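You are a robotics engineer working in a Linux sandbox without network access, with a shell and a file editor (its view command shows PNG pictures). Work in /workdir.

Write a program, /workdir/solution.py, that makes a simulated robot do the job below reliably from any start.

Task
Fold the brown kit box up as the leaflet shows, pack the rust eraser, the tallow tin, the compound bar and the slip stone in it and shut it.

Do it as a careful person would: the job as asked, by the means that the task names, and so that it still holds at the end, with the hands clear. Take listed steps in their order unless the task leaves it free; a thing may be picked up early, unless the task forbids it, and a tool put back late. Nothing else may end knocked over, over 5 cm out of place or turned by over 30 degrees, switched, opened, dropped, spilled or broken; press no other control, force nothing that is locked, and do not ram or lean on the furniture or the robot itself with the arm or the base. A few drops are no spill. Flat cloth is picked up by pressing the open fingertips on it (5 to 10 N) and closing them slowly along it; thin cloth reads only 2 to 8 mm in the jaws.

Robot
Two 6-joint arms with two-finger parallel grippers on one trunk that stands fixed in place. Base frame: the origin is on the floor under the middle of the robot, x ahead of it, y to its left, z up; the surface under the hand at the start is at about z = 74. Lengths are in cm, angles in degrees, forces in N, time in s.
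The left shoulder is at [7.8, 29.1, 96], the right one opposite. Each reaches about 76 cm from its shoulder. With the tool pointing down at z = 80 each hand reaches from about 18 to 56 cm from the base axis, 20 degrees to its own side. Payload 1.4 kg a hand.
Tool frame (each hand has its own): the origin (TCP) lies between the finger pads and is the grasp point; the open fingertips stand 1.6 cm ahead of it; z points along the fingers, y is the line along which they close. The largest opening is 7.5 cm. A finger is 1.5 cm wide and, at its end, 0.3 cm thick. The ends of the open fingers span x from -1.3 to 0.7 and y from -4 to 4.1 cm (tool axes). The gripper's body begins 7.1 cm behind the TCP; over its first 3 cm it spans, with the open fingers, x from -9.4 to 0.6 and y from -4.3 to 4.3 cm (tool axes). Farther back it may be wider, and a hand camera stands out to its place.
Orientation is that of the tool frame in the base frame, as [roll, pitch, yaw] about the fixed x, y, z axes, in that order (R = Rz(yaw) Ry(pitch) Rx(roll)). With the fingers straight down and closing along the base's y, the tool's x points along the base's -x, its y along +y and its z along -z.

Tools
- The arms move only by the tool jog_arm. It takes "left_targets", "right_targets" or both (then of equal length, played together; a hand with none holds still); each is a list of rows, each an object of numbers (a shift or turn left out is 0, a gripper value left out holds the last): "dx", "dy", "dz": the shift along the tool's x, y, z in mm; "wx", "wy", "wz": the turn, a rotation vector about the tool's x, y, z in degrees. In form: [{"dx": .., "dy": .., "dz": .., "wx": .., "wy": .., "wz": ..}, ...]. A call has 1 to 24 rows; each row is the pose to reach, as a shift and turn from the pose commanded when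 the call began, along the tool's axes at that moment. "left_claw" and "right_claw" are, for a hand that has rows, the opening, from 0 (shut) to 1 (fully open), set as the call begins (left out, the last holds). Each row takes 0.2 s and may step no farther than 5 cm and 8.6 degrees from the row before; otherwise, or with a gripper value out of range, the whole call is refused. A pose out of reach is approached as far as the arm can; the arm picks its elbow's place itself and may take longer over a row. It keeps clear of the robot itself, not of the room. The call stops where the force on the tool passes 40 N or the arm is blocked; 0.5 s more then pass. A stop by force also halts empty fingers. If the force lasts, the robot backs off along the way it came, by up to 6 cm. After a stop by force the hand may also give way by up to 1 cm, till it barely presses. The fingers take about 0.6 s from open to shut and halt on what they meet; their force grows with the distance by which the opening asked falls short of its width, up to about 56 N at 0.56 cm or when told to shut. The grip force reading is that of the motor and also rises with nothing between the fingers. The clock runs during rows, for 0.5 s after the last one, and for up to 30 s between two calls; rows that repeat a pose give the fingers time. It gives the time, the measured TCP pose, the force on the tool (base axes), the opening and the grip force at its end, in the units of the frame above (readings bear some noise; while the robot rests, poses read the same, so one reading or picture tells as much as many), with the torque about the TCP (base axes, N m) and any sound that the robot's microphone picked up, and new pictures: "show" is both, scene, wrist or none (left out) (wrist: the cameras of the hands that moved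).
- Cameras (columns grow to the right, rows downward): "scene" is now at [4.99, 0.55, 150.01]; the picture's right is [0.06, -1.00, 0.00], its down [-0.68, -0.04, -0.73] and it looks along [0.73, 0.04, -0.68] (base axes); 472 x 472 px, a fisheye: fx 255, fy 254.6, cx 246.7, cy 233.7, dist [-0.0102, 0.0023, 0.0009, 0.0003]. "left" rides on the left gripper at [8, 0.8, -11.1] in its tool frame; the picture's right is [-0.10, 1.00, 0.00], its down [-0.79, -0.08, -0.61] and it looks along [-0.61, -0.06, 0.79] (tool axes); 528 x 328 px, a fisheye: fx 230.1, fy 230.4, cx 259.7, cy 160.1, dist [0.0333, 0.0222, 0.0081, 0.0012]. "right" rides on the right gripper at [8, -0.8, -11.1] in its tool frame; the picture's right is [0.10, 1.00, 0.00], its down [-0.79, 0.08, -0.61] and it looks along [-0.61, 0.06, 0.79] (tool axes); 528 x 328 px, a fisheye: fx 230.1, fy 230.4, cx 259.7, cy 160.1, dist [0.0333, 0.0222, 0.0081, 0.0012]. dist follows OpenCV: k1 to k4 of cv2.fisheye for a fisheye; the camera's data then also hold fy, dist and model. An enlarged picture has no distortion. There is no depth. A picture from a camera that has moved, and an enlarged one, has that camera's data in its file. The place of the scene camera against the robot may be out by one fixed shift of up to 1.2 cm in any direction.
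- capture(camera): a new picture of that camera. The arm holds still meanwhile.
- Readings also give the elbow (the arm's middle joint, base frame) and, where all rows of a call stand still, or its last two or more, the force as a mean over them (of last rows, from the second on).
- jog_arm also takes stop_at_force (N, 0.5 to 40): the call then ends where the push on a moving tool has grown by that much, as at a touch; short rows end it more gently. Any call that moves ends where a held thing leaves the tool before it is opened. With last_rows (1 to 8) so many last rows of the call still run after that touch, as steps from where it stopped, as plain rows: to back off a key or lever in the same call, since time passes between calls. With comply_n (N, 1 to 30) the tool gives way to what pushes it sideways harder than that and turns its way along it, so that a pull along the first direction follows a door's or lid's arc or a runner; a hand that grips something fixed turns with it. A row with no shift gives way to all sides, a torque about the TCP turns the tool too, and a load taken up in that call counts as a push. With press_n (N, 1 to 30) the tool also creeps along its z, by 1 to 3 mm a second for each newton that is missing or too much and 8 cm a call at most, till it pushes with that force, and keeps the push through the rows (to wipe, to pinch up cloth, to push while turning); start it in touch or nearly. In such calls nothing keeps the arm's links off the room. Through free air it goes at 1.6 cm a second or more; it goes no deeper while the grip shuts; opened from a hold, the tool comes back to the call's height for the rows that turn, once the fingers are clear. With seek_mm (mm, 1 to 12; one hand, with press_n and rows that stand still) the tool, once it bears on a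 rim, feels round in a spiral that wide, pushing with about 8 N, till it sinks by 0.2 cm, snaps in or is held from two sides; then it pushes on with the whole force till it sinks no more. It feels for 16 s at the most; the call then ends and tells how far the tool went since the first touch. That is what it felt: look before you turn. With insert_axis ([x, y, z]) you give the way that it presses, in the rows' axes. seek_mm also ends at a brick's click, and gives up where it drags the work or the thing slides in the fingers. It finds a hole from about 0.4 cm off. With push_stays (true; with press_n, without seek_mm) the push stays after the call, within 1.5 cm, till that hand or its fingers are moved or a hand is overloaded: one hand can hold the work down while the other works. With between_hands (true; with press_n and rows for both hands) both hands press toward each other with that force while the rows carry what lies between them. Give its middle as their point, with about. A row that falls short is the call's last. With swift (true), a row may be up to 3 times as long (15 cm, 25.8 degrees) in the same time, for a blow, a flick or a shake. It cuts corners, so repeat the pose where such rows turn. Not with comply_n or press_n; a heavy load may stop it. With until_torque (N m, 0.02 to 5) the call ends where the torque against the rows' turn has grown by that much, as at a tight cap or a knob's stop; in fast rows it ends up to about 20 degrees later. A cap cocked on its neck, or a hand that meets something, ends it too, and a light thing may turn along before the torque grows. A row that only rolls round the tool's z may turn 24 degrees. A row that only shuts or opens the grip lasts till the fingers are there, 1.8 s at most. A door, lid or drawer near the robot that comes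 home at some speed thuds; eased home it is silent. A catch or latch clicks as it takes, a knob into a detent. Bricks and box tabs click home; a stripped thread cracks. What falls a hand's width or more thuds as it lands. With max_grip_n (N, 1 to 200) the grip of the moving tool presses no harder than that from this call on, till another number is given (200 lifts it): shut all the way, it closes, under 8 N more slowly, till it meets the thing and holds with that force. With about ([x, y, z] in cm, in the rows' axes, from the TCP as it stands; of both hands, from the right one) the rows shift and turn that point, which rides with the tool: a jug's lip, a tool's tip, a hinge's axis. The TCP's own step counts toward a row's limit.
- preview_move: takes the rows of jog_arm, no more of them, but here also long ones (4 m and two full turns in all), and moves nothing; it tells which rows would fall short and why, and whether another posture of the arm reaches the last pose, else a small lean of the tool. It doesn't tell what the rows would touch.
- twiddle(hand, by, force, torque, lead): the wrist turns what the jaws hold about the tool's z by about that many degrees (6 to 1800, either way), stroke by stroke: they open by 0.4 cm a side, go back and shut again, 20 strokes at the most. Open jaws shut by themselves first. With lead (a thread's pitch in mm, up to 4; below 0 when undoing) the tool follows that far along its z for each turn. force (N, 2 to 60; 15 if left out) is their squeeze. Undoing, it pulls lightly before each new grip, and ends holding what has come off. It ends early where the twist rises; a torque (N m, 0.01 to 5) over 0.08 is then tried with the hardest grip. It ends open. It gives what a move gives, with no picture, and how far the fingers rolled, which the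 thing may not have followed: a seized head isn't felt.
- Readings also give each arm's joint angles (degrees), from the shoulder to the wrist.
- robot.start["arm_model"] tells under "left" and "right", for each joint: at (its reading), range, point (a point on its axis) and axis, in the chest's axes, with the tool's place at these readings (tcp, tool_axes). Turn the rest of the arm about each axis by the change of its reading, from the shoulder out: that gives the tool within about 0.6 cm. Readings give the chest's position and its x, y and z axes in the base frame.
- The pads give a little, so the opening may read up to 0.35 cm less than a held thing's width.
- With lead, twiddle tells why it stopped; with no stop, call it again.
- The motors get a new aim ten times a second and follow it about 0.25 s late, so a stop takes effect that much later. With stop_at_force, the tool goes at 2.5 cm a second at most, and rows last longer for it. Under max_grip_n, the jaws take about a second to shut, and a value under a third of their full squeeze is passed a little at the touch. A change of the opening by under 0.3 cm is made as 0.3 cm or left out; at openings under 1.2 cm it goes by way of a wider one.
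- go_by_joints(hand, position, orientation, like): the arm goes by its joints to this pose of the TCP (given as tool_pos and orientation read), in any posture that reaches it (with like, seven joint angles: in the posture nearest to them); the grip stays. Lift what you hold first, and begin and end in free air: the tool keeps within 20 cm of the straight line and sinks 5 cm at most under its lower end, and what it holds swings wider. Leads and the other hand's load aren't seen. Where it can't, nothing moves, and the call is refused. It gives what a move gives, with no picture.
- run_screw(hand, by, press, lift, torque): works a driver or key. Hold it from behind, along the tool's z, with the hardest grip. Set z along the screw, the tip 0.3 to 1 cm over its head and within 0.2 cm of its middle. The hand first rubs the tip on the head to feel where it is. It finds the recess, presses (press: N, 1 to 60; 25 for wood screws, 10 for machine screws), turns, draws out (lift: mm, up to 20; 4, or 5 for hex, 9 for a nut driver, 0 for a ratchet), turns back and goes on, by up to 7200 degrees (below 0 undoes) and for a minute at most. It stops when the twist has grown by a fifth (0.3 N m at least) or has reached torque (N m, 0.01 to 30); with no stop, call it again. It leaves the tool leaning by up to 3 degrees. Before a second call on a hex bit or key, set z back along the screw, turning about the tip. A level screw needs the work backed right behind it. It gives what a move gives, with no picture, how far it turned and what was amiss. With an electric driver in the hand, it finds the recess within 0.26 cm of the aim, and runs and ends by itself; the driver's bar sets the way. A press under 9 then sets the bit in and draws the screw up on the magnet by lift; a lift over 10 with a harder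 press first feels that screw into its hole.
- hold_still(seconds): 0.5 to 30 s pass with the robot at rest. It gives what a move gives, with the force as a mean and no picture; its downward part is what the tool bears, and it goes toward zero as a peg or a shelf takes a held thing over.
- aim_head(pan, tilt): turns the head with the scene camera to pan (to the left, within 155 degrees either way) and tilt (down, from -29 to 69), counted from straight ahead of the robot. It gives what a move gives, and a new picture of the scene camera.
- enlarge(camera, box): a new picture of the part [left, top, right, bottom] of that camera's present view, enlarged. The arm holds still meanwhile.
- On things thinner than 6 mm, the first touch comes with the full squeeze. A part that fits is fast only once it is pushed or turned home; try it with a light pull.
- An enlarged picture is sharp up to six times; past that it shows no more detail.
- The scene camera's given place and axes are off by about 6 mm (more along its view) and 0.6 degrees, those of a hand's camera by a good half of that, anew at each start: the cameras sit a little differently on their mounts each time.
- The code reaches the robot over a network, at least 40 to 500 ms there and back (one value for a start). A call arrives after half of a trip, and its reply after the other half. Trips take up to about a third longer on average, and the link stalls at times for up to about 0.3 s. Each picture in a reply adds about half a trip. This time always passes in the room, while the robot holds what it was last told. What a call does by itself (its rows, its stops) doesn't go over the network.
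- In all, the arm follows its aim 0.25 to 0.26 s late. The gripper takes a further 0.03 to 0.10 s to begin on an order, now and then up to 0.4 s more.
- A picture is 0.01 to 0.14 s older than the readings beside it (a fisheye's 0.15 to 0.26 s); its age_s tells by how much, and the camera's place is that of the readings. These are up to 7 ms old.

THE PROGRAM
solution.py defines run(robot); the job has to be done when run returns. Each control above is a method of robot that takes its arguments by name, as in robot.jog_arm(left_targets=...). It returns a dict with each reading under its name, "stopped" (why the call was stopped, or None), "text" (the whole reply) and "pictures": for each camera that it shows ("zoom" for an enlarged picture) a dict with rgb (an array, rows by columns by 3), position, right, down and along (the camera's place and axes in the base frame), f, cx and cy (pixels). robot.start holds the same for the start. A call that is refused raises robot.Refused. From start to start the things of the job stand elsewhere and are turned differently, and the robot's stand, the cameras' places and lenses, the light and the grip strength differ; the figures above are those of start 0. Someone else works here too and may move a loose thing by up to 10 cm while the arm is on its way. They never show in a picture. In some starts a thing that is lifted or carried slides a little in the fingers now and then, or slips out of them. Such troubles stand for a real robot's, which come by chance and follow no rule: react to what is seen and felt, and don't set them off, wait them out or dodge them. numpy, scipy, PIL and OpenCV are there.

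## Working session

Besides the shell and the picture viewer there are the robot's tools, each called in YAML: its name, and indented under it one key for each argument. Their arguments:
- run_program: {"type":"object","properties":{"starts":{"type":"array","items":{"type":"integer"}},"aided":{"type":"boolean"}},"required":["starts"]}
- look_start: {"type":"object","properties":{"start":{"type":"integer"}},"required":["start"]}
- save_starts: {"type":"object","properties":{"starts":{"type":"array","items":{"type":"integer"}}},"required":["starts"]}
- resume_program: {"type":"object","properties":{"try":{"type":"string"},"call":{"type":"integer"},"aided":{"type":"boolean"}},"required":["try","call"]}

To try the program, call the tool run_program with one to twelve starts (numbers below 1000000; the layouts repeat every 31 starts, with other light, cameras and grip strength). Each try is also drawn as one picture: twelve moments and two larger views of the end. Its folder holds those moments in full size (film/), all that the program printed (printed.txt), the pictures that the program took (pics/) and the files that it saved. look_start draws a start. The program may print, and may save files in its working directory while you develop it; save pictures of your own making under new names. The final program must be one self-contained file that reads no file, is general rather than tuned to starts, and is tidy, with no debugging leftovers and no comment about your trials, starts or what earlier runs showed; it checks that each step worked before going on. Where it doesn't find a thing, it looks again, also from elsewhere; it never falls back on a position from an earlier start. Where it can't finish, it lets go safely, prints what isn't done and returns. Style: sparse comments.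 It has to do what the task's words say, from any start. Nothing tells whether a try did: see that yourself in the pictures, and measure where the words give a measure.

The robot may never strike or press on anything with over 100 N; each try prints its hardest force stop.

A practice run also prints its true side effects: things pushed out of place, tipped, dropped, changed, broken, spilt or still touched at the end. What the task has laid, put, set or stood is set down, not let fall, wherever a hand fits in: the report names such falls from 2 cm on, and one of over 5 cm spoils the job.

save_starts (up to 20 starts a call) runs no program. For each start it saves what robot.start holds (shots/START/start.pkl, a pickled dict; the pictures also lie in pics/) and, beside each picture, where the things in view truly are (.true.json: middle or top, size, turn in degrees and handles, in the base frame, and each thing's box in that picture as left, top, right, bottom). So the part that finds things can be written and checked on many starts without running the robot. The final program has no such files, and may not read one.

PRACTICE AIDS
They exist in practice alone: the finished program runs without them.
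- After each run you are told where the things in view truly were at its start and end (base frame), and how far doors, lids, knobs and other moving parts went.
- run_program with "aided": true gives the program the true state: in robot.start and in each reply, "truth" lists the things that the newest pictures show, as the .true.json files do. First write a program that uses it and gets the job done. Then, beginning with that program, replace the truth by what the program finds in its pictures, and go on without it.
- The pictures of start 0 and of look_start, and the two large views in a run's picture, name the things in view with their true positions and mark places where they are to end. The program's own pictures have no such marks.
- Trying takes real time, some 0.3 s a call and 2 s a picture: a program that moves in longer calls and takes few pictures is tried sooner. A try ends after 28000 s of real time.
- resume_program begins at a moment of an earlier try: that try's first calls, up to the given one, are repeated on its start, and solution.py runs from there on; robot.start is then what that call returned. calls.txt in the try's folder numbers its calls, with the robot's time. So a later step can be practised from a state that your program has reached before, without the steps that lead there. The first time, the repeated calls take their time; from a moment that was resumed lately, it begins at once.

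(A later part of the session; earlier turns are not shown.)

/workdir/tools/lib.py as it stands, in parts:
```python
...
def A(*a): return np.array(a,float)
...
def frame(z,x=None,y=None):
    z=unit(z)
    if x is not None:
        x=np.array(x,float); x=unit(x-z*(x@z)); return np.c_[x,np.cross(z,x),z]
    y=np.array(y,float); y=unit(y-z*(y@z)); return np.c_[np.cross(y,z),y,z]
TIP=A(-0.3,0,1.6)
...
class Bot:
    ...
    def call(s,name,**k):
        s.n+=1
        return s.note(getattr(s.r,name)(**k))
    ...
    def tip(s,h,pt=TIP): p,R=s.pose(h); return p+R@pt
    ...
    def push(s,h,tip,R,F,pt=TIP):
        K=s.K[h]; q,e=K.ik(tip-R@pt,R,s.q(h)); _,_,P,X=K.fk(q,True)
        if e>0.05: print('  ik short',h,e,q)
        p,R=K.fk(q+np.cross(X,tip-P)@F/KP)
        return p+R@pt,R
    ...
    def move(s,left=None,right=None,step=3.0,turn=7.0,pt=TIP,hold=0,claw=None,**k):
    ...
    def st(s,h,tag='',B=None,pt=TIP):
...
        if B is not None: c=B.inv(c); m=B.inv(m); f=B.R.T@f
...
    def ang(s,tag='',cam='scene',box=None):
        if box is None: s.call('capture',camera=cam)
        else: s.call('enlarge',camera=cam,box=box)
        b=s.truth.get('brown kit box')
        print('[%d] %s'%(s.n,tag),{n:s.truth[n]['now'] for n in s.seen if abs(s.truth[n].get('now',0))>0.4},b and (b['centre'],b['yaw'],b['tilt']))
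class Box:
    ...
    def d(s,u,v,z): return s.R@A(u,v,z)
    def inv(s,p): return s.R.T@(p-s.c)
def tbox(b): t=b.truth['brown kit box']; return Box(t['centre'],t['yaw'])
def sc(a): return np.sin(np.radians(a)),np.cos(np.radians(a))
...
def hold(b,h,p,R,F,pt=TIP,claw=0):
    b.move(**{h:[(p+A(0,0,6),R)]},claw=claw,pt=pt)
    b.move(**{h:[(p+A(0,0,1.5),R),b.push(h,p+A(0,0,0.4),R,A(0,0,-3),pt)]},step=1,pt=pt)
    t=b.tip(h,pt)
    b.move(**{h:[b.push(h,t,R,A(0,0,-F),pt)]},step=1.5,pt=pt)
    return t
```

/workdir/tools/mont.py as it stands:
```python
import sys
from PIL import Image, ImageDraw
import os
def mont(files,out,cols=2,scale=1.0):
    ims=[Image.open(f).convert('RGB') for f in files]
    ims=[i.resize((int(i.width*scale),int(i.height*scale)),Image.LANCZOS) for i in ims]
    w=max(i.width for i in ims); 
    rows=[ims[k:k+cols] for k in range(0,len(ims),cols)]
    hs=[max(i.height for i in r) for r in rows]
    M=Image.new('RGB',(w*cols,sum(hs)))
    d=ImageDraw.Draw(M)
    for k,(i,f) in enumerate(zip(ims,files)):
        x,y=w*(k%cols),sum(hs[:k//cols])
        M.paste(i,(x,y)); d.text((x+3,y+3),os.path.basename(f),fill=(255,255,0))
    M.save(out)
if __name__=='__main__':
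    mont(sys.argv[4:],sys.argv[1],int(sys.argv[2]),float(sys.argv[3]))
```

```bash
cd /workdir; ls; ls runs; cat tools/lib.py; cat ex/e7.py; cat tools/mk.sh tools/sh.sh
```

```text
ex
pics
runs
shots
solution.py
start0
tools
002_start1
004_start0
005_start0
005_start1
005_start10
005_start11
005_start2
005_start3
005_start4
005_start5
005_start6
005_start7
005_start8
005_start9
006_start0
007_start0
008_start23
009_start23
010_start23
011_start0
012_start23
013_start23
014_start23
import numpy as np, pickle, time
from scipy.spatial.transform import Rotation as Rot
np.set_printoptions(precision=2,suppress=True,linewidth=200)
def A(*a): return np.array(a,float)
def unit(v): v=np.array(v,float); return v/np.linalg.norm(v)
def rotv(ax,deg): return Rot.from_rotvec(unit(ax)*np.radians(deg)).as_matrix()
def rpy(o): return Rot.from_euler('xyz',o,degrees=True).as_matrix()
def frame(z,x=None,y=None):
    z=unit(z)
    if x is not None:
        x=np.array(x,float); x=unit(x-z*(x@z)); return np.c_[x,np.cross(z,x),z]
    y=np.array(y,float); y=unit(y-z*(y@z)); return np.c_[np.cross(y,z),y,z]
TIP=A(-0.3,0,1.6)

IDX=[0,1,3,4,5,6]
KP=np.radians(A(80,80,80,10,10,10))*100   # N cm per degree
FR=A(45,55,80,10,10,7)
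def rodr(a,t):
    K=np.array([[0,-a[2],a[1]],[a[2],0,-a[0]],[-a[1],a[0],0]])
    return np.eye(3)+np.sin(t)*K+(1-np.cos(t))*K@K
class Kin:
    def __init__(s,m,chest=(0,0,96)):
        s.at=np.array(m['at'])[IDX]; s.rng=np.array(m['range'])[IDX]
        s.pt=np.array(m['point'])[IDX]+chest; s.ax=np.array(m['axis'])[IDX]; s.ax/=np.linalg.norm(s.ax,axis=1)[:,None]
        s.tcp=np.array(m['tcp'])+chest; s.R0=Rot.from_matrix(np.array(m['tool_axes']).T).as_matrix()
    def fk(s,q,full=False):
        R=np.eye(3); t=np.zeros(3); P=[];X=[]
        for i in range(6):
            p=R@s.pt[i]+t; a=R@s.ax[i]; P.append(p);X.append(a)
            Q=rodr(a,np.radians(q[i]-s.at[i])); R=Q@R; t=Q@(t-p)+p
        if full: return R@s.tcp+t,R@s.R0,np.array(P),np.array(X)
        return R@s.tcp+t,R@s.R0
    def ik(s,p,R,q0=None,it=60):
        q=np.array(s.at if q0 is None else q0,float)
        for k in range(it):
            c,Rc,P,X=s.fk(q,True)
            e=np.r_[p-c,15*Rot.from_matrix(R@Rc.T).as_rotvec()]
            if np.linalg.norm(e)<0.003: break
            J=np.vstack([np.cross(X,c-P).T,15*X.T])
            dq=np.degrees(np.linalg.solve(J.T@J+0.5*np.eye(6),J.T@e))
            hit=((q<=s.rng[:,0]+1e-6)&(dq<0))|((q>=s.rng[:,1]-1e-6)&(dq>0))
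            if hit.any():
                J[:,hit]=0; dq=np.degrees(np.linalg.solve(J.T@J+0.5*np.eye(6),J.T@e))
            dq*=min(1,25/max(np.abs(dq).max(),1e-9))
            q=np.clip(q+dq,s.rng[:,0],s.rng[:,1])
        return q,np.linalg.norm(e)
class Bot:
    def __init__(s,robot):
        s.r=robot; s.last=robot.start; s.cmd={}; s.n=0; s.truth={}; s.log=[]
        for h in('left','right'): s.cmd[h]=s.pose(h)
        s.note(robot.start); s.K={h:Kin(robot.start['arm_model'][h],robot.start['chest position']) for h in s.cmd}
    def note(s,r):
        if 'left_tool_pos' in r: s.last=r
        for t in r.get('truth') or []: s.truth[t['name'].replace('brown kit box ','')]=t
        s.seen=[t['name'].replace('brown kit box ','') for t in r.get('truth') or []]
        return r
    def call(s,name,**k):
        s.n+=1
        return s.note(getattr(s.r,name)(**k))
    def pose(s,h): return A(*s.last[h+'_tool_pos']),rpy(s.last[h+'_orientation'])
    def tip(s,h,pt=TIP): p,R=s.pose(h); return p+R@pt
    def q(s,h): return np.array(s.last[h+'_joint angles'])[IDX]
    def force(s,h,pt=TIP):
        K=s.K[h]; p,R=s.pose(h); q,_=K.ik(p,R,s.q(h)); qc,_=K.ik(*s.cmd[h],q); _,_,P,X=K.fk(q,True)
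        J=np.cross(X,p+R@pt-P)
        return np.linalg.lstsq(J/FR[:,None],(qc-q)*KP/FR,rcond=None)[0]
    def push(s,h,tip,R,F,pt=TIP):
        K=s.K[h]; q,e=K.ik(tip-R@pt,R,s.q(h)); _,_,P,X=K.fk(q,True)
        if e>0.05: print('  ik short',h,e,q)
        p,R=K.fk(q+np.cross(X,tip-P)@F/KP)
        return p+R@pt,R
    def joints(s,h,tip,R,pt=TIP):
        p=tip-R@pt
        r=s.call('go_by_joints',hand=h,position=list(map(float,p)),orientation=list(map(float,Rot.from_matrix(R).as_euler('xyz',degrees=True))))
        s.cmd[h]=(p,R); return r
    def move(s,left=None,right=None,step=3.0,turn=7.0,pt=TIP,hold=0,claw=None,**k):
        W={h:w for h,w in(('left',left),('right',right)) if w is not None}
        n=max(len(w) for w in W.values())
        P={h:[] for h in W}; cur={h:(s.cmd[h][0]+s.cmd[h][1]@pt,s.cmd[h][1]) for h in W}
        for i in range(n):
            nx={h:(w[min(i,len(w)-1)] if len(w) else cur[h]) for h,w in W.items()}
            nx={h:(np.array(v[0],float),cur[h][1] if v[1] is None else v[1]) for h,v in nx.items()}
            rv={h:Rot.from_matrix(cur[h][1].T@nx[h][1]).as_rotvec() for h in W}
            m=max(max(np.linalg.norm(nx[h][0]-cur[h][0])/step,np.degrees(np.linalg.norm(rv[h]))/turn) for h in W)
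            m=max(1,int(np.ceil(m)))
            for h in W:
                for j in range(1,m+1):
                    R=cur[h][1]@Rot.from_rotvec(rv[h]*j/m).as_matrix()
                    P[h].append((cur[h][0]+(nx[h][0]-cur[h][0])*j/m-R@pt,R))
            cur=nx
        for h in W:
            if not P[h]: P[h]=[s.cmd[h]]
            P[h]+=[P[h][-1]]*hold
        N=len(next(iter(P.values()))); show=k.pop('show',None)
        for a in range(0,N,24):
            kw=dict(k)
            if show and a+24>=N: kw['show']=show
            for h in W:
                p0,R0=s.cmd[h]; rows=[]
                for p,R in P[h][a:a+24]:
                    d=R0.T@(p-p0)*10; w=np.degrees(Rot.from_matrix(R0.T@R).as_rotvec())
                    rows.append(dict(zip(('dx','dy','dz','wx','wy','wz'),map(float,np.r_[d,w]))))
                kw[h+'_targets']=rows
                if claw is not None:
                    c=claw.get(h) if isinstance(claw,dict) else claw
                    if c is not None: kw[h+'_claw']=float(c)
            r=s.call('jog_arm',**kw)
            extra=[l for l in r['text'].split('\n') if not l.startswith(('t:','left_','right_','chest','head')) and 'joints allow' not in l]
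            if extra or r['stopped']: print('  [%d]'%s.n,r['stopped'],extra)
            for h in W: s.cmd[h]=s.pose(h) if r['stopped'] or h+' hand out of reach' in r['text'] else P[h][a:a+24][-1]
            s.log.append((s.n,dict(s.cmd),{a:v for a,v in r.items() if a!='pictures'})); pickle.dump(s.log,open('log.pkl','wb'))
            if r['stopped']: break
        return r
    def st(s,h,tag='',B=None,pt=TIP):
        c=s.cmd[h][0]+s.cmd[h][1]@pt; m=s.tip(h,pt); f=s.force(h,pt)
        if B is not None: c=B.inv(c); m=B.inv(m); f=B.R.T@f
        print('[%d] %s %s at'%(s.n,tag,h),m,'err',m-c,'F',f.round(1),'w',s.last[h+'_grip_width'])
    def ang(s,tag='',cam='scene',box=None):
        if box is None: s.call('capture',camera=cam)
        else: s.call('enlarge',camera=cam,box=box)
        b=s.truth.get('brown kit box')
        print('[%d] %s'%(s.n,tag),{n:s.truth[n]['now'] for n in s.seen if abs(s.truth[n].get('now',0))>0.4},b and (b['centre'],b['yaw'],b['tilt']))
class Box:
    def __init__(s,c,yaw): s.c=A(c[0],c[1],74.0); s.R=rotv([0,0,1],yaw); s.yaw=yaw
    def __call__(s,u,v,z): return s.c+s.R@A(u,v,z)
    def d(s,u,v,z): return s.R@A(u,v,z)
    def inv(s,p): return s.R.T@(p-s.c)
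def tbox(b): t=b.truth['brown kit box']; return Box(t['centre'],t['yaw'])
def sc(a): return np.sin(np.radians(a)),np.cos(np.radians(a))
def rel(b,h,B):
    return np.degrees(Rot.from_matrix(B.R.T@b.pose(h)[1]@b.cmd[h][1].T@B.R).as_rotvec()).round(1)
def hold(b,h,p,R,F,pt=TIP,claw=0):
    b.move(**{h:[(p+A(0,0,6),R)]},claw=claw,pt=pt)
    b.move(**{h:[(p+A(0,0,1.5),R),b.push(h,p+A(0,0,0.4),R,A(0,0,-3),pt)]},step=1,pt=pt)
    t=b.tip(h,pt)
    b.move(**{h:[b.push(h,t,R,A(0,0,-F),pt)]},step=1.5,pt=pt)
    return t
def run(robot):
    b=Bot(robot); B=tbox(b)
    b.call('aim_head',pan=0,tilt=62); Z=[180,160,320,300]
    RL=frame(B.d(0.3,-0.7,-1),x=B.d(-0.2,1,0))
    hold(b,'left',B(-2,0,0.3),RL,20); b.st('left','',B)
    v=0
    for lean,side,fz,fu in ((0.1,0.1,1.5,5),(0.4,0.1,1.5,5),(0.2,0.1,8,10),(0.4,0.3,6,10),(0.2,0.3,1.5,8)):
        print('trial',lean,side,fz,fu)
        B=tbox(b)
        RR=frame(B.d(-lean,side,-1),x=B.d(0,-1,0))
        sg=np.sign(RR[:,1]@B.d(1,0,0)); pt=TIP+A(0,3.75*sg,0)
        hold(b,'right',B(16,v,0),RR,2,pt,1)
        z=B.inv(b.tip('right',pt))[2]
        b.move(right=[b.push('right',B(15.1,v,z),RR,B.d(-3,0,-1.5),pt)],pt=pt,step=0.6)
        t=b.tip('right',pt)
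        b.move(right=[b.push('right',t,RR,B.d(-fu,0,-fz),pt)],pt=pt,step=1); b.st('right','',B,pt)
        u=B.inv(b.tip('right',pt))[0]; v=B.inv(b.tip('right',pt))[1]
        W=[]
        for a in (0,5,10,15,20,25,30):
            s,c=sc(a); f=min(fu,7)
            W.append(b.push('right',B(u-5.5+5.5*c,v,z+5.5*s),RR,B.d(-f*c-1.2*s,0,-f*s+1.2*c+1.0),pt))
        b.move(right=W,pt=pt,step=1); b.st('right',a,B,pt); b.ang(cam='right')
        b.move(right=[(b.tip('right',pt),RR),(B(17,0,3),RR)],pt=pt,step=1.5);b.ang('rel',cam='right'); v=0
        if b.truth['right side']['now']>3: break
#!/bin/bash
cat /workdir/tools/lib.py "$@" > /workdir/solution.py
#!/bin/bash
# usage: sh.sh cols scale pattern [sed selection]
R=$(ls -d /workdir/runs/* | sort | tail -1); [ -n "$RUN" ] && R=$(ls -d /workdir/runs/$RUN*| tail -1)
python3 /workdir/tools/mont.py /tmp/a.png $1 $2 $(ls $R/pics/*.png | grep -v /000_ | grep -E "$3" | sed -n "${4:-p}")
```

```bash
cd /workdir; cut -c1-220 runs/014_start23/printed.txt | head -90
```

```text
[4]  left at [-3.02  1.15  0.27] err [ 6.35 -8.    4.93] F [  0.2  -0.3 -20.1] w 0.0
trial 0.1 0.1 1.5 5
[9]  right at [14.86 -0.03  0.72] err [4.13 0.9  1.29] F [-4.9 -0.3 -1.8] w 7.5
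[10] 30 right at [10.34 -0.7   2.15] err [ 0.1  -0.01 -0.47] F [-0.2  0.3  1.9] w 7.5
[11]  {} ([31.2, 0.9, 74.1], 0.0, 0)
[13] rel {} ([31.2, 0.9, 74.1], 0.0, 0)
trial 0.4 0.1 1.5 5
  [14] None ['right hand out of reach, approached as far as the arm can: row 1 (row 1: joint 4 at its end (1 is at the shoulder); short by 0.6 cm and 3.0 degrees)']
  ik short right 3.9945082754828585 [ 36.74  78.5   27.    79.36  72.84 -54.13]
  [15] None ['right hand out of reach, approached as far as the arm can: row 1 (row 1: joint 4 at its end (1 is at the shoulder); short by 0.4 cm and 3.0 degrees)']
  ik short right 4.934303325802297 [ 36.51  75.35  27.    77.53  72.89 -54.06]
  ik short right 4.5888403311821575 [ 37.3   77.47  27.1   80.44  72.69 -53.61]
  ik short right 0.1875100413831025 [ 38.09  78.57  26.98  88.    72.5  -52.96]
  [18] None ['right hand out of reach, approached as far as the arm can: row 1 (row 1: joint 4 at its end (1 is at the shoulder); short by 0.7 cm and 2.0 degrees)']
[18]  right at [12.04 -1.45  0.63] err [0. 0. 0.] F [0. 0. 0.] w 7.5
  ik short right 0.25758120726118516 [ 38.08  77.29  28.02  88.    72.51 -52.91]
  ik short right 0.3016939054913297 [ 38.1   76.35  28.8   88.    72.51 -52.86]
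  ik short right 0.3327633057717791 [ 38.14  75.38  29.64  88.    72.5  -52.8 ]
  ik short right 0.350742773937191 [ 38.22  74.41  30.53  88.    72.48 -52.71]
  ik short right 0.3556299363543095 [ 38.32  73.42  31.46  88.    72.46 -52.6 ]
  ik short right 0.347462393436474 [ 38.44  72.44  32.44  88.    72.43 -52.47]
  ik short right 0.32631473061366334 [ 38.6   71.46  33.44  88.    72.39 -52.33]
  [19] None ['right hand out of reach, approached as far as the arm can: row 2 (row 2: joint 4 at its end (1 is at the shoulder); short by 0.7 cm and 2.0 degrees)']
[19] 30 right at [10.67 -1.97  0.6 ] err [0. 0. 0.] F [0. 0. 0.] w 7.5
[20]  {} ([31.2, 0.9, 74.1], 0.0, 0)
  [21] None ['right hand out of reach, approached as far as the arm can: row 2 (row 2: joint 4 at its end (1 is at the shoulder); short by 0.9 cm and 0.0 degrees)']
[22] rel {} ([31.2, 0.9, 74.1], 0.0, 0)
trial 0.2 0.1 8 10
  [23] None ['right hand out of reach, approached as far as the arm can: row 1 (row 1: joint 4 at its end (1 is at the shoulder); short by 1.3 cm and 1.0 degrees)']
  ik short right 0.08102392366871405 [ 38.89  84.77  13.78  86.5   78.56 -51.07]
  [27] stopped in row 8 (left hand): the force on the tool passed its limit at 40 N (the readings are from after the stop); the commanded pose is now the measured one ['stops so far: 1, the hardest at 40 N', 'stopped in 
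[27]  right at [15.26 -0.49  0.97] err [0. 0. 0.] F [0. 0. 0.] w 7.5
  [28] None ['stops so far: 1, the hardest at 40 N']
[28] 30 right at [ 9.52 -0.5   1.09] err [ 0.31  0.82 -1.05] F [-0.1 -1.1  3.2] w 7.5
[29]  {} ([30.8, 0.8, 74.1], -1.0, 0)
  [30] None ['right hand out of reach, approached as far as the arm can: row 8 (row 8: joint 4 at its end (1 is at the shoulder); short by 1.5 cm and 0.0 degrees)', 'stops so far: 1, the hardest at 40 N']
[31] rel {} ([30.8, 0.8, 74.1], -1.0, 0)
trial 0.4 0.3 6 10
  [32] None ['right hand out of reach, approached as far as the arm can: row 1 (row 1: joint 4 at its end (1 is at the shoulder); short by 0.8 cm and 3.0 degrees)', 'stops so far: 1, the hardest at 40 N']
  ik short right 1.9197200139681794 [ 33.71  79.22  25.49  83.26  64.9  -53.98]
  [33] None ['right hand out of reach, approached as far as the arm can: row 2 (row 2: joint 4 at its end (1 is at the shoulder); short by 0.5 cm and 4.0 degrees)', 'stops so far: 1, the hardest at 40 N']
  ik short right 2.713733296388389 [ 34.24  76.49  27.    78.75  64.82 -53.16]
  [34] None ['stops so far: 1, the hardest at 40 N']
  ik short right 0.16379197349469232 [ 34.27  80.96  19.17  88.    64.81 -53.48]
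  [35] None ['right hand out of reach, approached as far as the arm can: row 4 (row 4: joint 4 at its end (1 is at the shoulder); short by 0.4 cm and 2.0 degrees)', 'stops so far: 1, the hardest at 40 N']
  [36] None ['right hand out of reach, approached as far as the arm can: row 5 (row 5: joint 4 at its end (1 is at the shoulder); short by 0.6 cm and 2.0 degrees)', 'stops so far: 1, the hardest at 40 N']
[36]  right at [ 8.9  -2.69  0.56] err [0. 0. 0.] F [0. 0. 0.] w 7.5
  [37] None ['stops so far: 1, the hardest at 40 N']
[37] 30 right at [ 1.78 -4.66  5.19] err [-1.19 -0.78  0.98] F [ 2.2  1.5 -2. ] w 7.5
[38]  {} ([30.8, 0.8, 74.1], -1.0, 0)
  [39] None ['right hand out of reach, approached as far as the arm can: row 1 (row 1: the arm would meet the other arm; short by 1.0 cm and 5.0 degrees)', 'stops so far: 1, the hardest at 40 N']
[40] rel {} ([30.8, 0.8, 74.1], -1.0, 0)
trial 0.2 0.3 1.5 8
  [41] None ['stops so far: 1, the hardest at 40 N']
  [42] None ['stops so far: 1, the hardest at 40 N']
  [43] None ['stops so far: 1, the hardest at 40 N']
  [44] None ['stops so far: 1, the hardest at 40 N']
  [45] None ['stops so far: 1, the hardest at 40 N']
[45]  right at [13.6  -0.63  0.64] err [5.63 0.85 1.19] F [-6.7  0.4 -2.6] w 7.5
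  [46] None ['stops so far: 1, the hardest at 40 N']
[46] 30 right at [ 7.57 -1.97  2.37] err [ 0.38 -0.11 -0.06] F [-0.7  0.2  0.1] w 7.5
[47]  {} ([28.2, 0.4, 74.1], -7.0, 0)
  [48] None ['stops so far: 1, the hardest at 40 N']
[49] rel {} ([28.3, 0.5, 74.1], -7.0, 0)
```

View /workdir/start0/pics/000_scene.png

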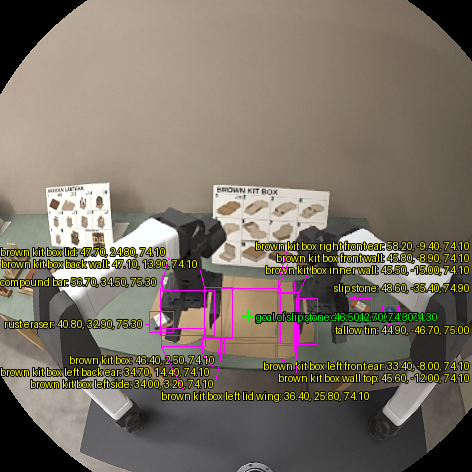

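```bash
cd /workdir; ls runs/004_start0 runs/004_start0/pics; ls runs/013_start23/pics; python3 -c "
import json
for t in json.load(open('shots/0/pics/000_scene.true.json')): print(t)
" | cut -c1-700 | head -40; cat tools/tab.py
```

```text
runs/004_start0:
calls.txt
film
film.png
pics
printed.txt
solution.py

runs/004_start0/pics:
000_left.json
000_left.png
000_right.json
000_right.png
000_scene.json
000_scene.png
003_scene.json
003_scene.png
004_zoom.json
004_zoom.png
005_zoom.json
005_zoom.png
006_zoom.json
006_zoom.png
007_zoom.json
007_zoom.png
008_zoom.json
008_zoom.png
009_zoom.json
009_zoom.png
010_scene.json
010_scene.png
011_zoom.json
011_zoom.png
000_left.json
000_left.png
000_right.json
000_right.png
000_scene.json
000_scene.png
001_scene.json
001_scene.png
010_right.json
010_right.png
013_right.json
013_right.png
015_right.json
015_right.png
018_right.json
018_right.png
020_right.json
020_right.png
022_right.json
022_right.png
029_right.json
029_right.png
031_right.json
031_right.png
034_right.json
034_right.png
036_right.json
036_right.png
039_right.json
039_right.png
041_right.json
041_right.png
044_right.json
044_right.png
046_right.json
046_right.png
049_right.json
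049_right.png
052_right.json
052_right.png
055_right.json
055_right.png
056_zoom.json
056_zoom.png
time_s
things
import json,glob,pickle,os,sys
import numpy as np
def things(s):
    T={}
    for c in ('scene','left','right'):
        for t in json.load(open(f'shots/{s}/pics/000_{c}.true.json'))['things']:
            T.setdefault(t['name'],t)
    return T
if __name__=='__main__':
  for s in sorted(int(x) for x in os.listdir('shots')):
    T=things(s)
    d=pickle.load(open(f'shots/{s}/start.pkl','rb'))
    b=T['brown kit box']
    print(s,'box',b['centre'],b['size'],b['yaw'],T.get('brown kit box inside',{}).get('size'), 'chest',d['chest position'],d['head pan, tilt'])
    for n,t in T.items():
        if not n.startswith('brown'): print('     ',n,t.get('centre'),t.get('size'),t.get('yaw'),t.get('tilt'))
```

```bash
cd /workdir; RUN=004 tools/sh.sh 3 1 'zoom|scene'; ls runs/004_start0/pics | head -0
```

```text
(no output)
```

View /tmp/a.png

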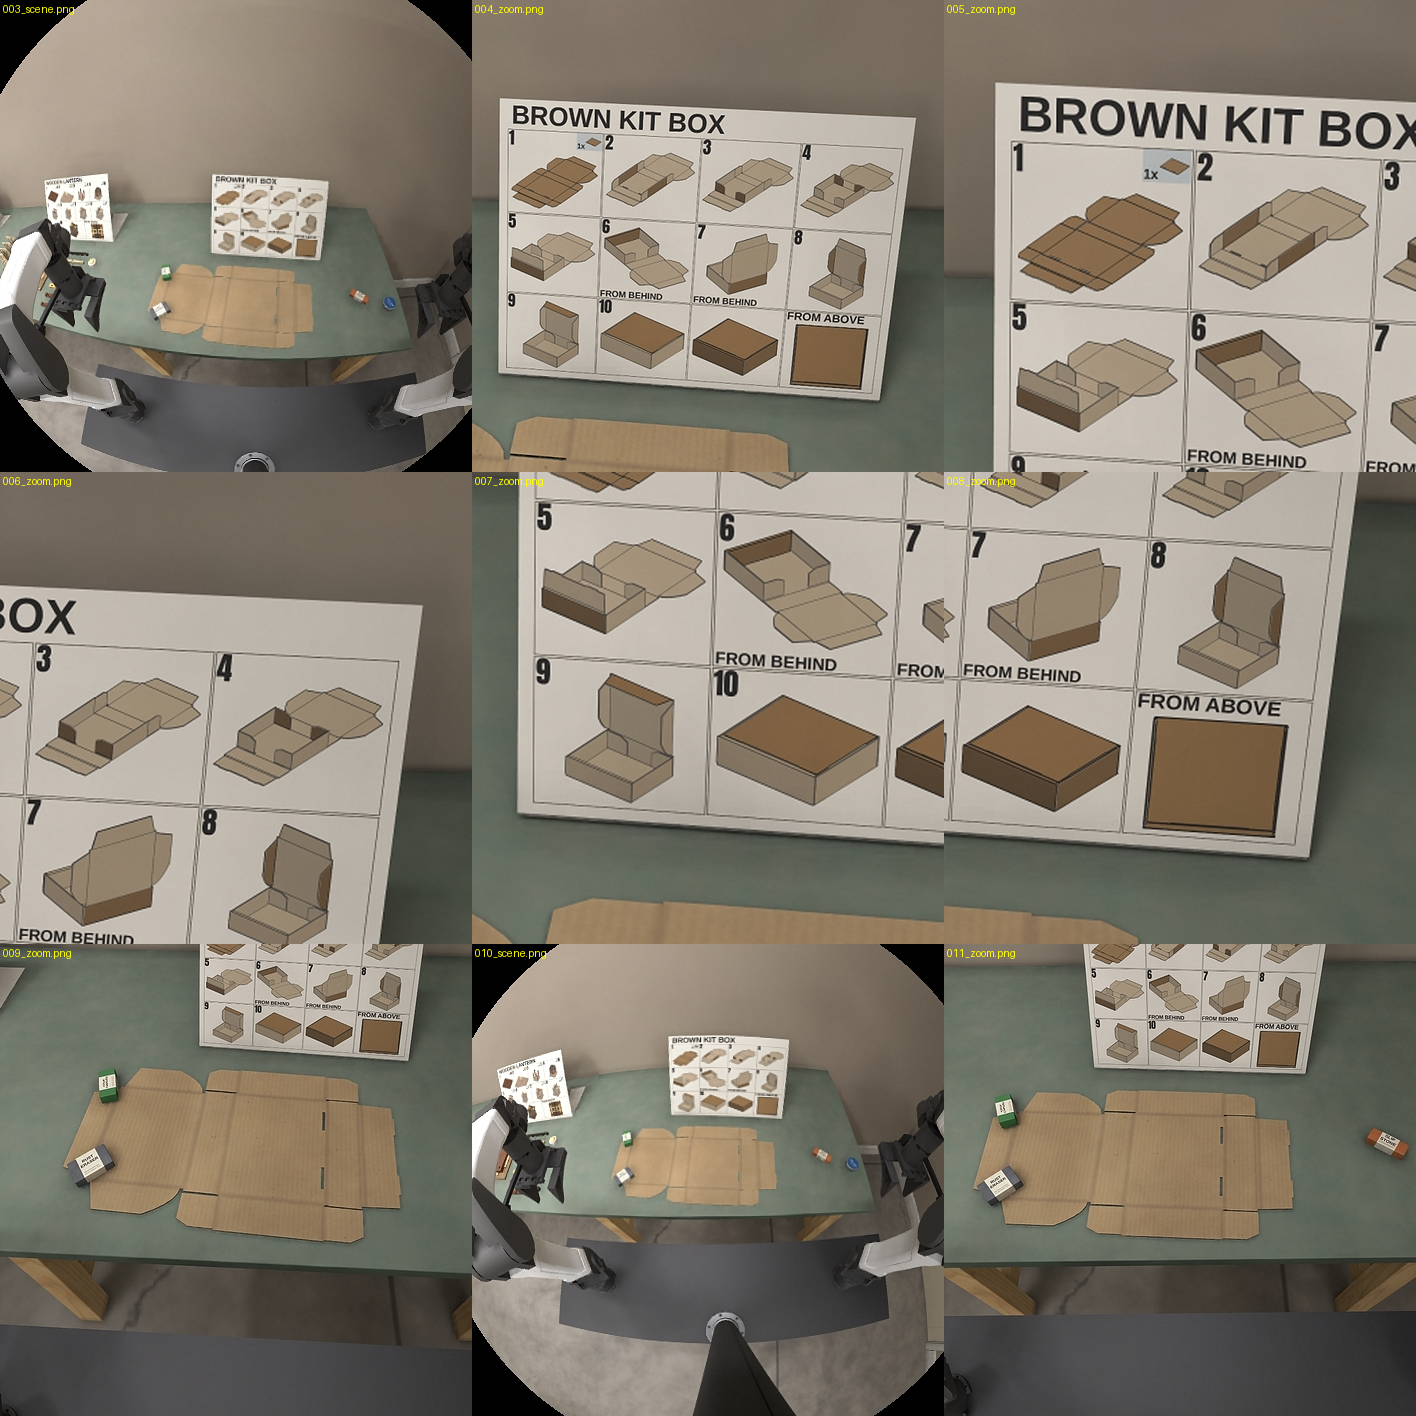

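```bash
cd /workdir; python3 tools/tab.py | grep -A5 -E "^(24|5|23) box" | cut -c1-150; python3 tools/tab.py | grep box | cut -c1-70; cat tools/cam.py; cat ex/e3.py | head -40
```

```text
5 box [52.1, 3.3, 74.1] [19.3, 17.3, 0.3] 23.0 [16.6, 13.6] chest [-0.0, -0.0, 96.0] [-8.9, 64.9]
      rust eraser [73.7, 44.6, 75.0] [6.4, 4.0, 2.0] 52.0 0
      tallow tin [54.4, -45.9, 75.0] [5.2, 5.2, 2.0] 108.0 0
      compound bar [44.1, 33.0, 75.3] [6.6, 3.0, 2.0] 144.0 0
      slip stone [68.3, -43.2, 74.9] [7.0, 2.6, 1.8] 129.0 0
6 box [40.8, -19.2, 74.1] [19.3, 17.3, 0.3] -14.0 [16.6, 13.6] chest [-0.01, 0.01, 96.01] [2.4, 61.9]
--
23 box [31.2, 0.9, 74.1] [19.3, 17.3, 0.3] 0.0 [16.6, 13.6] chest [0.01, 0.01, 96.01] [19.0, 68.8]
      rust eraser [47.7, 39.1, 75.0] [6.4, 4.0, 2.0] 89.0 0
      tallow tin [30.3, -30.5, 75.0] [5.2, 5.2, 2.0] 103.0 0
      compound bar [40.0, 46.4, 75.0] [6.6, 3.0, 2.0] -150.0 0
      slip stone [49.5, -24.9, 74.9] [7.0, 2.6, 1.8] 87.0 0
24 box [54.5, -6.9, 74.1] [19.3, 17.3, 0.3] 35.0 [16.6, 13.6] chest [0.01, -0.02, 96.01] [17.7, 68.8]
      rust eraser [56.6, 38.8, 75.0] [6.4, 4.0, 2.0] 177.0 0
      tallow tin [43.2, -37.4, 75.0] [5.2, 5.2, 2.0] 18.0 0
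      compound bar [49.8, 49.7, 75.0] [6.6, 3.0, 2.0] 130.0 0
      slip stone [53.9, -31.9, 74.9] [7.0, 2.6, 1.8] -163.0 0
25 box [33.9, -11.9, 74.1] [19.3, 17.3, 0.3] -4.0 [16.6, 13.6] chest [0.0, 0.01, 96.0] [7.8, 68.8]
0 box [46.4, 2.5, 74.1] [19.3, 17.3, 0.3] -3.0 [16.6, 13.6] chest [0.0
1 box [43.0, -5.8, 74.1] [19.3, 17.3, 0.3] 5.0 [16.6, 13.6] chest [0.0
2 box [40.7, -2.7, 74.1] [19.3, 17.3, 0.3] -10.0 [16.6, 13.6] chest [0
3 box [44.8, 2.4, 74.2] [19.3, 17.3, 0.3] 168.0 [16.6, 13.6] chest [-0
4 box [44.6, 3.7, 74.1] [19.3, 17.3, 0.3] -17.0 [16.6, 13.6] chest [-0
5 box [52.1, 3.3, 74.1] [19.3, 17.3, 0.3] 23.0 [16.6, 13.6] chest [-0.
6 box [40.8, -19.2, 74.1] [19.3, 17.3, 0.3] -14.0 [16.6, 13.6] chest [
7 box [49.0, 9.5, 74.1] [19.3, 17.3, 0.3] -11.0 [16.6, 13.6] chest [0.
8 box [43.4, -6.2, 74.2] [19.3, 17.3, 0.3] 24.0 [16.6, 13.6] chest [0.
9 box [31.7, -7.1, 74.1] [19.3, 17.3, 0.3] 14.0 [16.6, 13.6] chest [0.
10 box [50.1, -3.7, 74.2] [19.3, 17.3, 0.3] 10.0 [16.6, 13.6] chest [-
11 box [48.6, 3.5, 74.1] [19.3, 17.3, 0.3] 12.0 [16.6, 13.6] chest [-0
12 box [51.8, 4.2, 74.2] [19.3, 17.3, 0.3] 171.0 [16.6, 13.6] chest [0
13 box [50.7, -5.5, 74.1] [19.3, 17.3, 0.3] 37.0 [16.6, 13.6] chest [-
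14 box [47.9, -3.3, 74.1] [19.3, 17.3, 0.3] -10.0 [16.6, 13.6] chest [
15 box [34.8, -0.3, 74.1] [19.3, 17.3, 0.3] 9.0 [16.6, 13.6] chest [-0
16 box [44.9, -9.4, 74.1] [19.3, 17.3, 0.3] 14.0 [16.6, 13.6] chest [-
17 box [34.8, -7.3, 74.1] [19.3, 17.3, 0.3] -23.0 [16.6, 13.6] chest [
18 box [48.2, 9.7, 74.2] [19.3, 17.3, 0.3] 156.0 [16.6, 13.6] chest [-
19 box [40.4, 10.0, 74.1] [19.3, 17.3, 0.3] 10.0 [16.6, 13.6] chest [0
20 box [44.7, -13.9, 74.2] [19.3, 17.3, 0.3] -157.0 [16.6, 13.6] chest
21 box [50.2, -5.4, 74.1] [19.3, 17.3, 0.3] 34.0 [16.6, 13.6] chest [0
22 box [46.3, -2.6, 74.2] [19.3, 17.3, 0.3] -5.0 [16.6, 13.6] chest [-
23 box [31.2, 0.9, 74.1] [19.3, 17.3, 0.3] 0.0 [16.6, 13.6] chest [0.0
24 box [54.5, -6.9, 74.1] [19.3, 17.3, 0.3] 35.0 [16.6, 13.6] chest [0
25 box [33.9, -11.9, 74.1] [19.3, 17.3, 0.3] -4.0 [16.6, 13.6] chest [
26 box [37.5, -7.8, 74.1] [19.3, 17.3, 0.3] -32.0 [16.6, 13.6] chest [
27 box [43.5, -4.0, 74.1] [19.3, 17.3, 0.3] -6.0 [16.6, 13.6] chest [0
28 box [52.6, -15.2, 74.1] [19.3, 17.3, 0.3] 24.0 [16.6, 13.6] chest [
29 box [38.2, -14.3, 74.1] [19.3, 17.3, 0.3] 32.0 [16.6, 13.6] chest [
30 box [50.0, 5.9, 74.1] [19.3, 17.3, 0.3] -10.0 [16.6, 13.6] chest [-
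31 box [46.4, 2.5, 74.1] [19.3, 17.3, 0.3] -3.0 [16.6, 13.6] chest [-0
32 box [43.0, -5.8, 74.1] [19.3, 17.3, 0.3] 5.0 [16.6, 13.6] chest [0.
33 box [40.7, -2.7, 74.1] [19.3, 17.3, 0.3] -10.0 [16.6, 13.6] chest [
62 box [46.4, 2.5, 74.1] [19.3, 17.3, 0.3] -3.0 [16.6, 13.6] chest [0.
import numpy as np, cv2
def project(c,P):
    W=np.asarray(P,float)-c['position']
    x,y,z=W@c['right'],W@c['down'],W@c['along']
    if c.get('model')=='fisheye':
        r=np.hypot(x,y); t=np.arctan2(r,z); k=c['dist']
        d=t*(1+k[0]*t**2+k[1]*t**4+k[2]*t**6+k[3]*t**8)/np.maximum(r,1e-9)
        return np.stack([c['f']*x*d+c['cx'],c['fy']*y*d+c['cy']],-1)
    z=np.maximum(z,1e-6)
    return np.stack([c['f']*x/z+c['cx'],c.get('fy',c['f'])*y/z+c['cy']],-1)
def top(c,x0=0,x1=100,y0=-75,y1=75,S=3,z=74):
    yy,xx=np.meshgrid(np.arange(y1,y0,-1/S),np.arange(x1,x0,-1/S))
    uv=project(c,np.stack([xx,yy,np.full_like(xx,z)],-1)).astype('f')
    return cv2.remap(c['rgb'],uv[...,0],uv[...,1],cv2.INTER_LINEAR)
def run(robot):
    b=Bot(robot); B=tbox(b)
    b.call('aim_head',pan=0,tilt=62); Z=[180,160,320,300]
    RL=frame(B.d(0.3,-0.8,-1),x=B.d(-0.2,1,0))
    RR=frame(B.d(-0.2,0.1,-1),x=B.d(0,-1,0))
    sg=np.sign(RR[:,1]@B.d(1,0,0)); pt=TIP+A(0,3.75*sg,0)
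    b.move(left=[(B(0,4,8),RL)],claw=0)
    b.move(left=[(B(0,4,1.5),RL),(B(0,4,-2.5),RL)],step=1)
    b.st('left','',B)
    b.move(right=[(B(16.3,-5,8),RR)],claw=1,pt=pt)
    b.move(right=[(B(16.3,-5,2),RR),(B(16.3,-5,-0.5),RR)],pt=pt,step=1); b.st('right','',B,pt)
    z=B.inv(b.tip('right',pt))[2]
    b.move(right=[(B(16.3,-5,z-0.3),RR)],pt=pt,step=1); b.st('right','',B,pt)
    b.ang('down',cam='right')
    for u in (15.3,14.5,13.7):
        b.move(right=[(B(u,-5,z-0.3),RR)],pt=pt,step=0.4); b.st('right','',B,pt)
    b.ang('in',cam='right')
    for u,h in ((13.7,0.5),(13.7,1.0),(13.5,1.6),(13,2.2),(12,2.6),(11,3),(9.8,3)):
        b.move(right=[(B(u,-5,z+h),RR)],pt=pt,step=0.3); b.st('right','',B,pt); b.ang(cam='right')
    b.ang(box=Z)
    b.move(right=[(B(16,-5,z+3),RR)],pt=pt,step=1);b.ang('rel',cam='right')
```

```bash
cd /workdir; python3 tools/mont.py /tmp/a.png 2 1.3 $(ls runs/005_start5/pics/*scene.png | tail -1) shots/24/pics/000_scene.png
```

```text
(no output)
```

View /tmp/a.png

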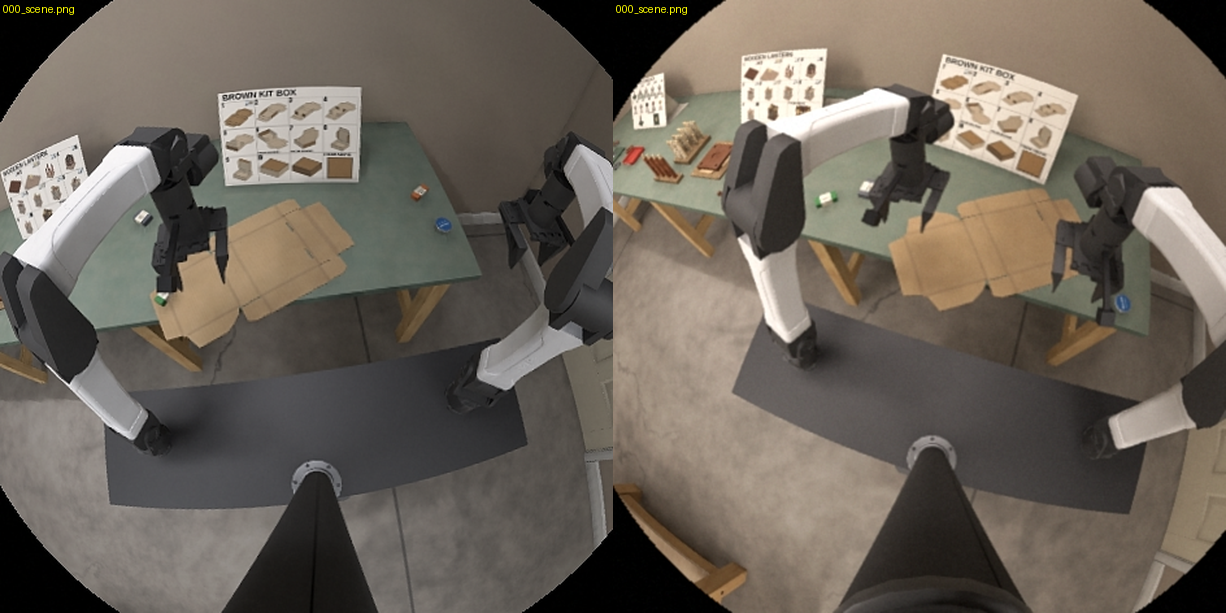

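```bash
cd /workdir; python3 - <<'E'
s=open('tools/lib.py').read()
s=s.replace("('t:','left_','right_','chest','head')","('t:','left_','right_','chest','head','stops so far','stopped in')")
s=s.replace("""        if box is None: s.call('capture',camera=cam)
        else""","""        if cam is None: pass
        elif box is None: s.call('capture',camera=cam)
        else""")
open('tools/lib.py','w').write(s)
E
cat > ex/e8.py <<'E'
def run(robot):
    b=Bot(robot); B=tbox(b)
    b.call('aim_head',pan=0,tilt=62); Z=[180,160,320,300]
    RL=frame(B.d(0.2,-0.6,-1),x=B.d(-1,0,0))
    hold(b,'left',B(0,2,0.3),RL,15); b.st('left','',B)
    RR=frame(B.d(0.1,0.15,-1),x=B.d(-1,0,0))
    sg=np.sign(RR[:,1]@B.d(0,-1,0)); pt=TIP+A(0,3.75*sg,0)
    hold(b,'right',B(0,-21.8,0),RR,4,pt,1); b.st('right','down',B,pt)
    z=B.inv(b.tip('right',pt))[2]
    b.move(right=[b.push('right',B(0,-20.3,z),RR,B.d(0,5,-3),pt)],pt=pt,step=0.6,show='wrist'); b.st('right','in',B,pt)
    u,v,z=B.inv(b.tip('right',pt)); L=11.6
    for a in (0,4,8,14,20,30,40,50,60):
        s,c=sc(a); f=4.5; g=1.0
        b.move(right=[b.push('right',B(u,v+L-L*c,z+L*s),RR,B.d(0,f*c+g*s*(a>0),-f*s+g*c*(a>0)),pt)],pt=pt,step=0.7,show='wrist'); b.st('right',a,B,pt); b.ang(cam=None)
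    b.move(right=[(b.tip('right',pt),RR),(B(0,-22,12),RR)],pt=pt,step=1.5);b.ang('rel',box=Z)
E
tools/mk.sh ex/e8.py
```

```text
(no output)
```

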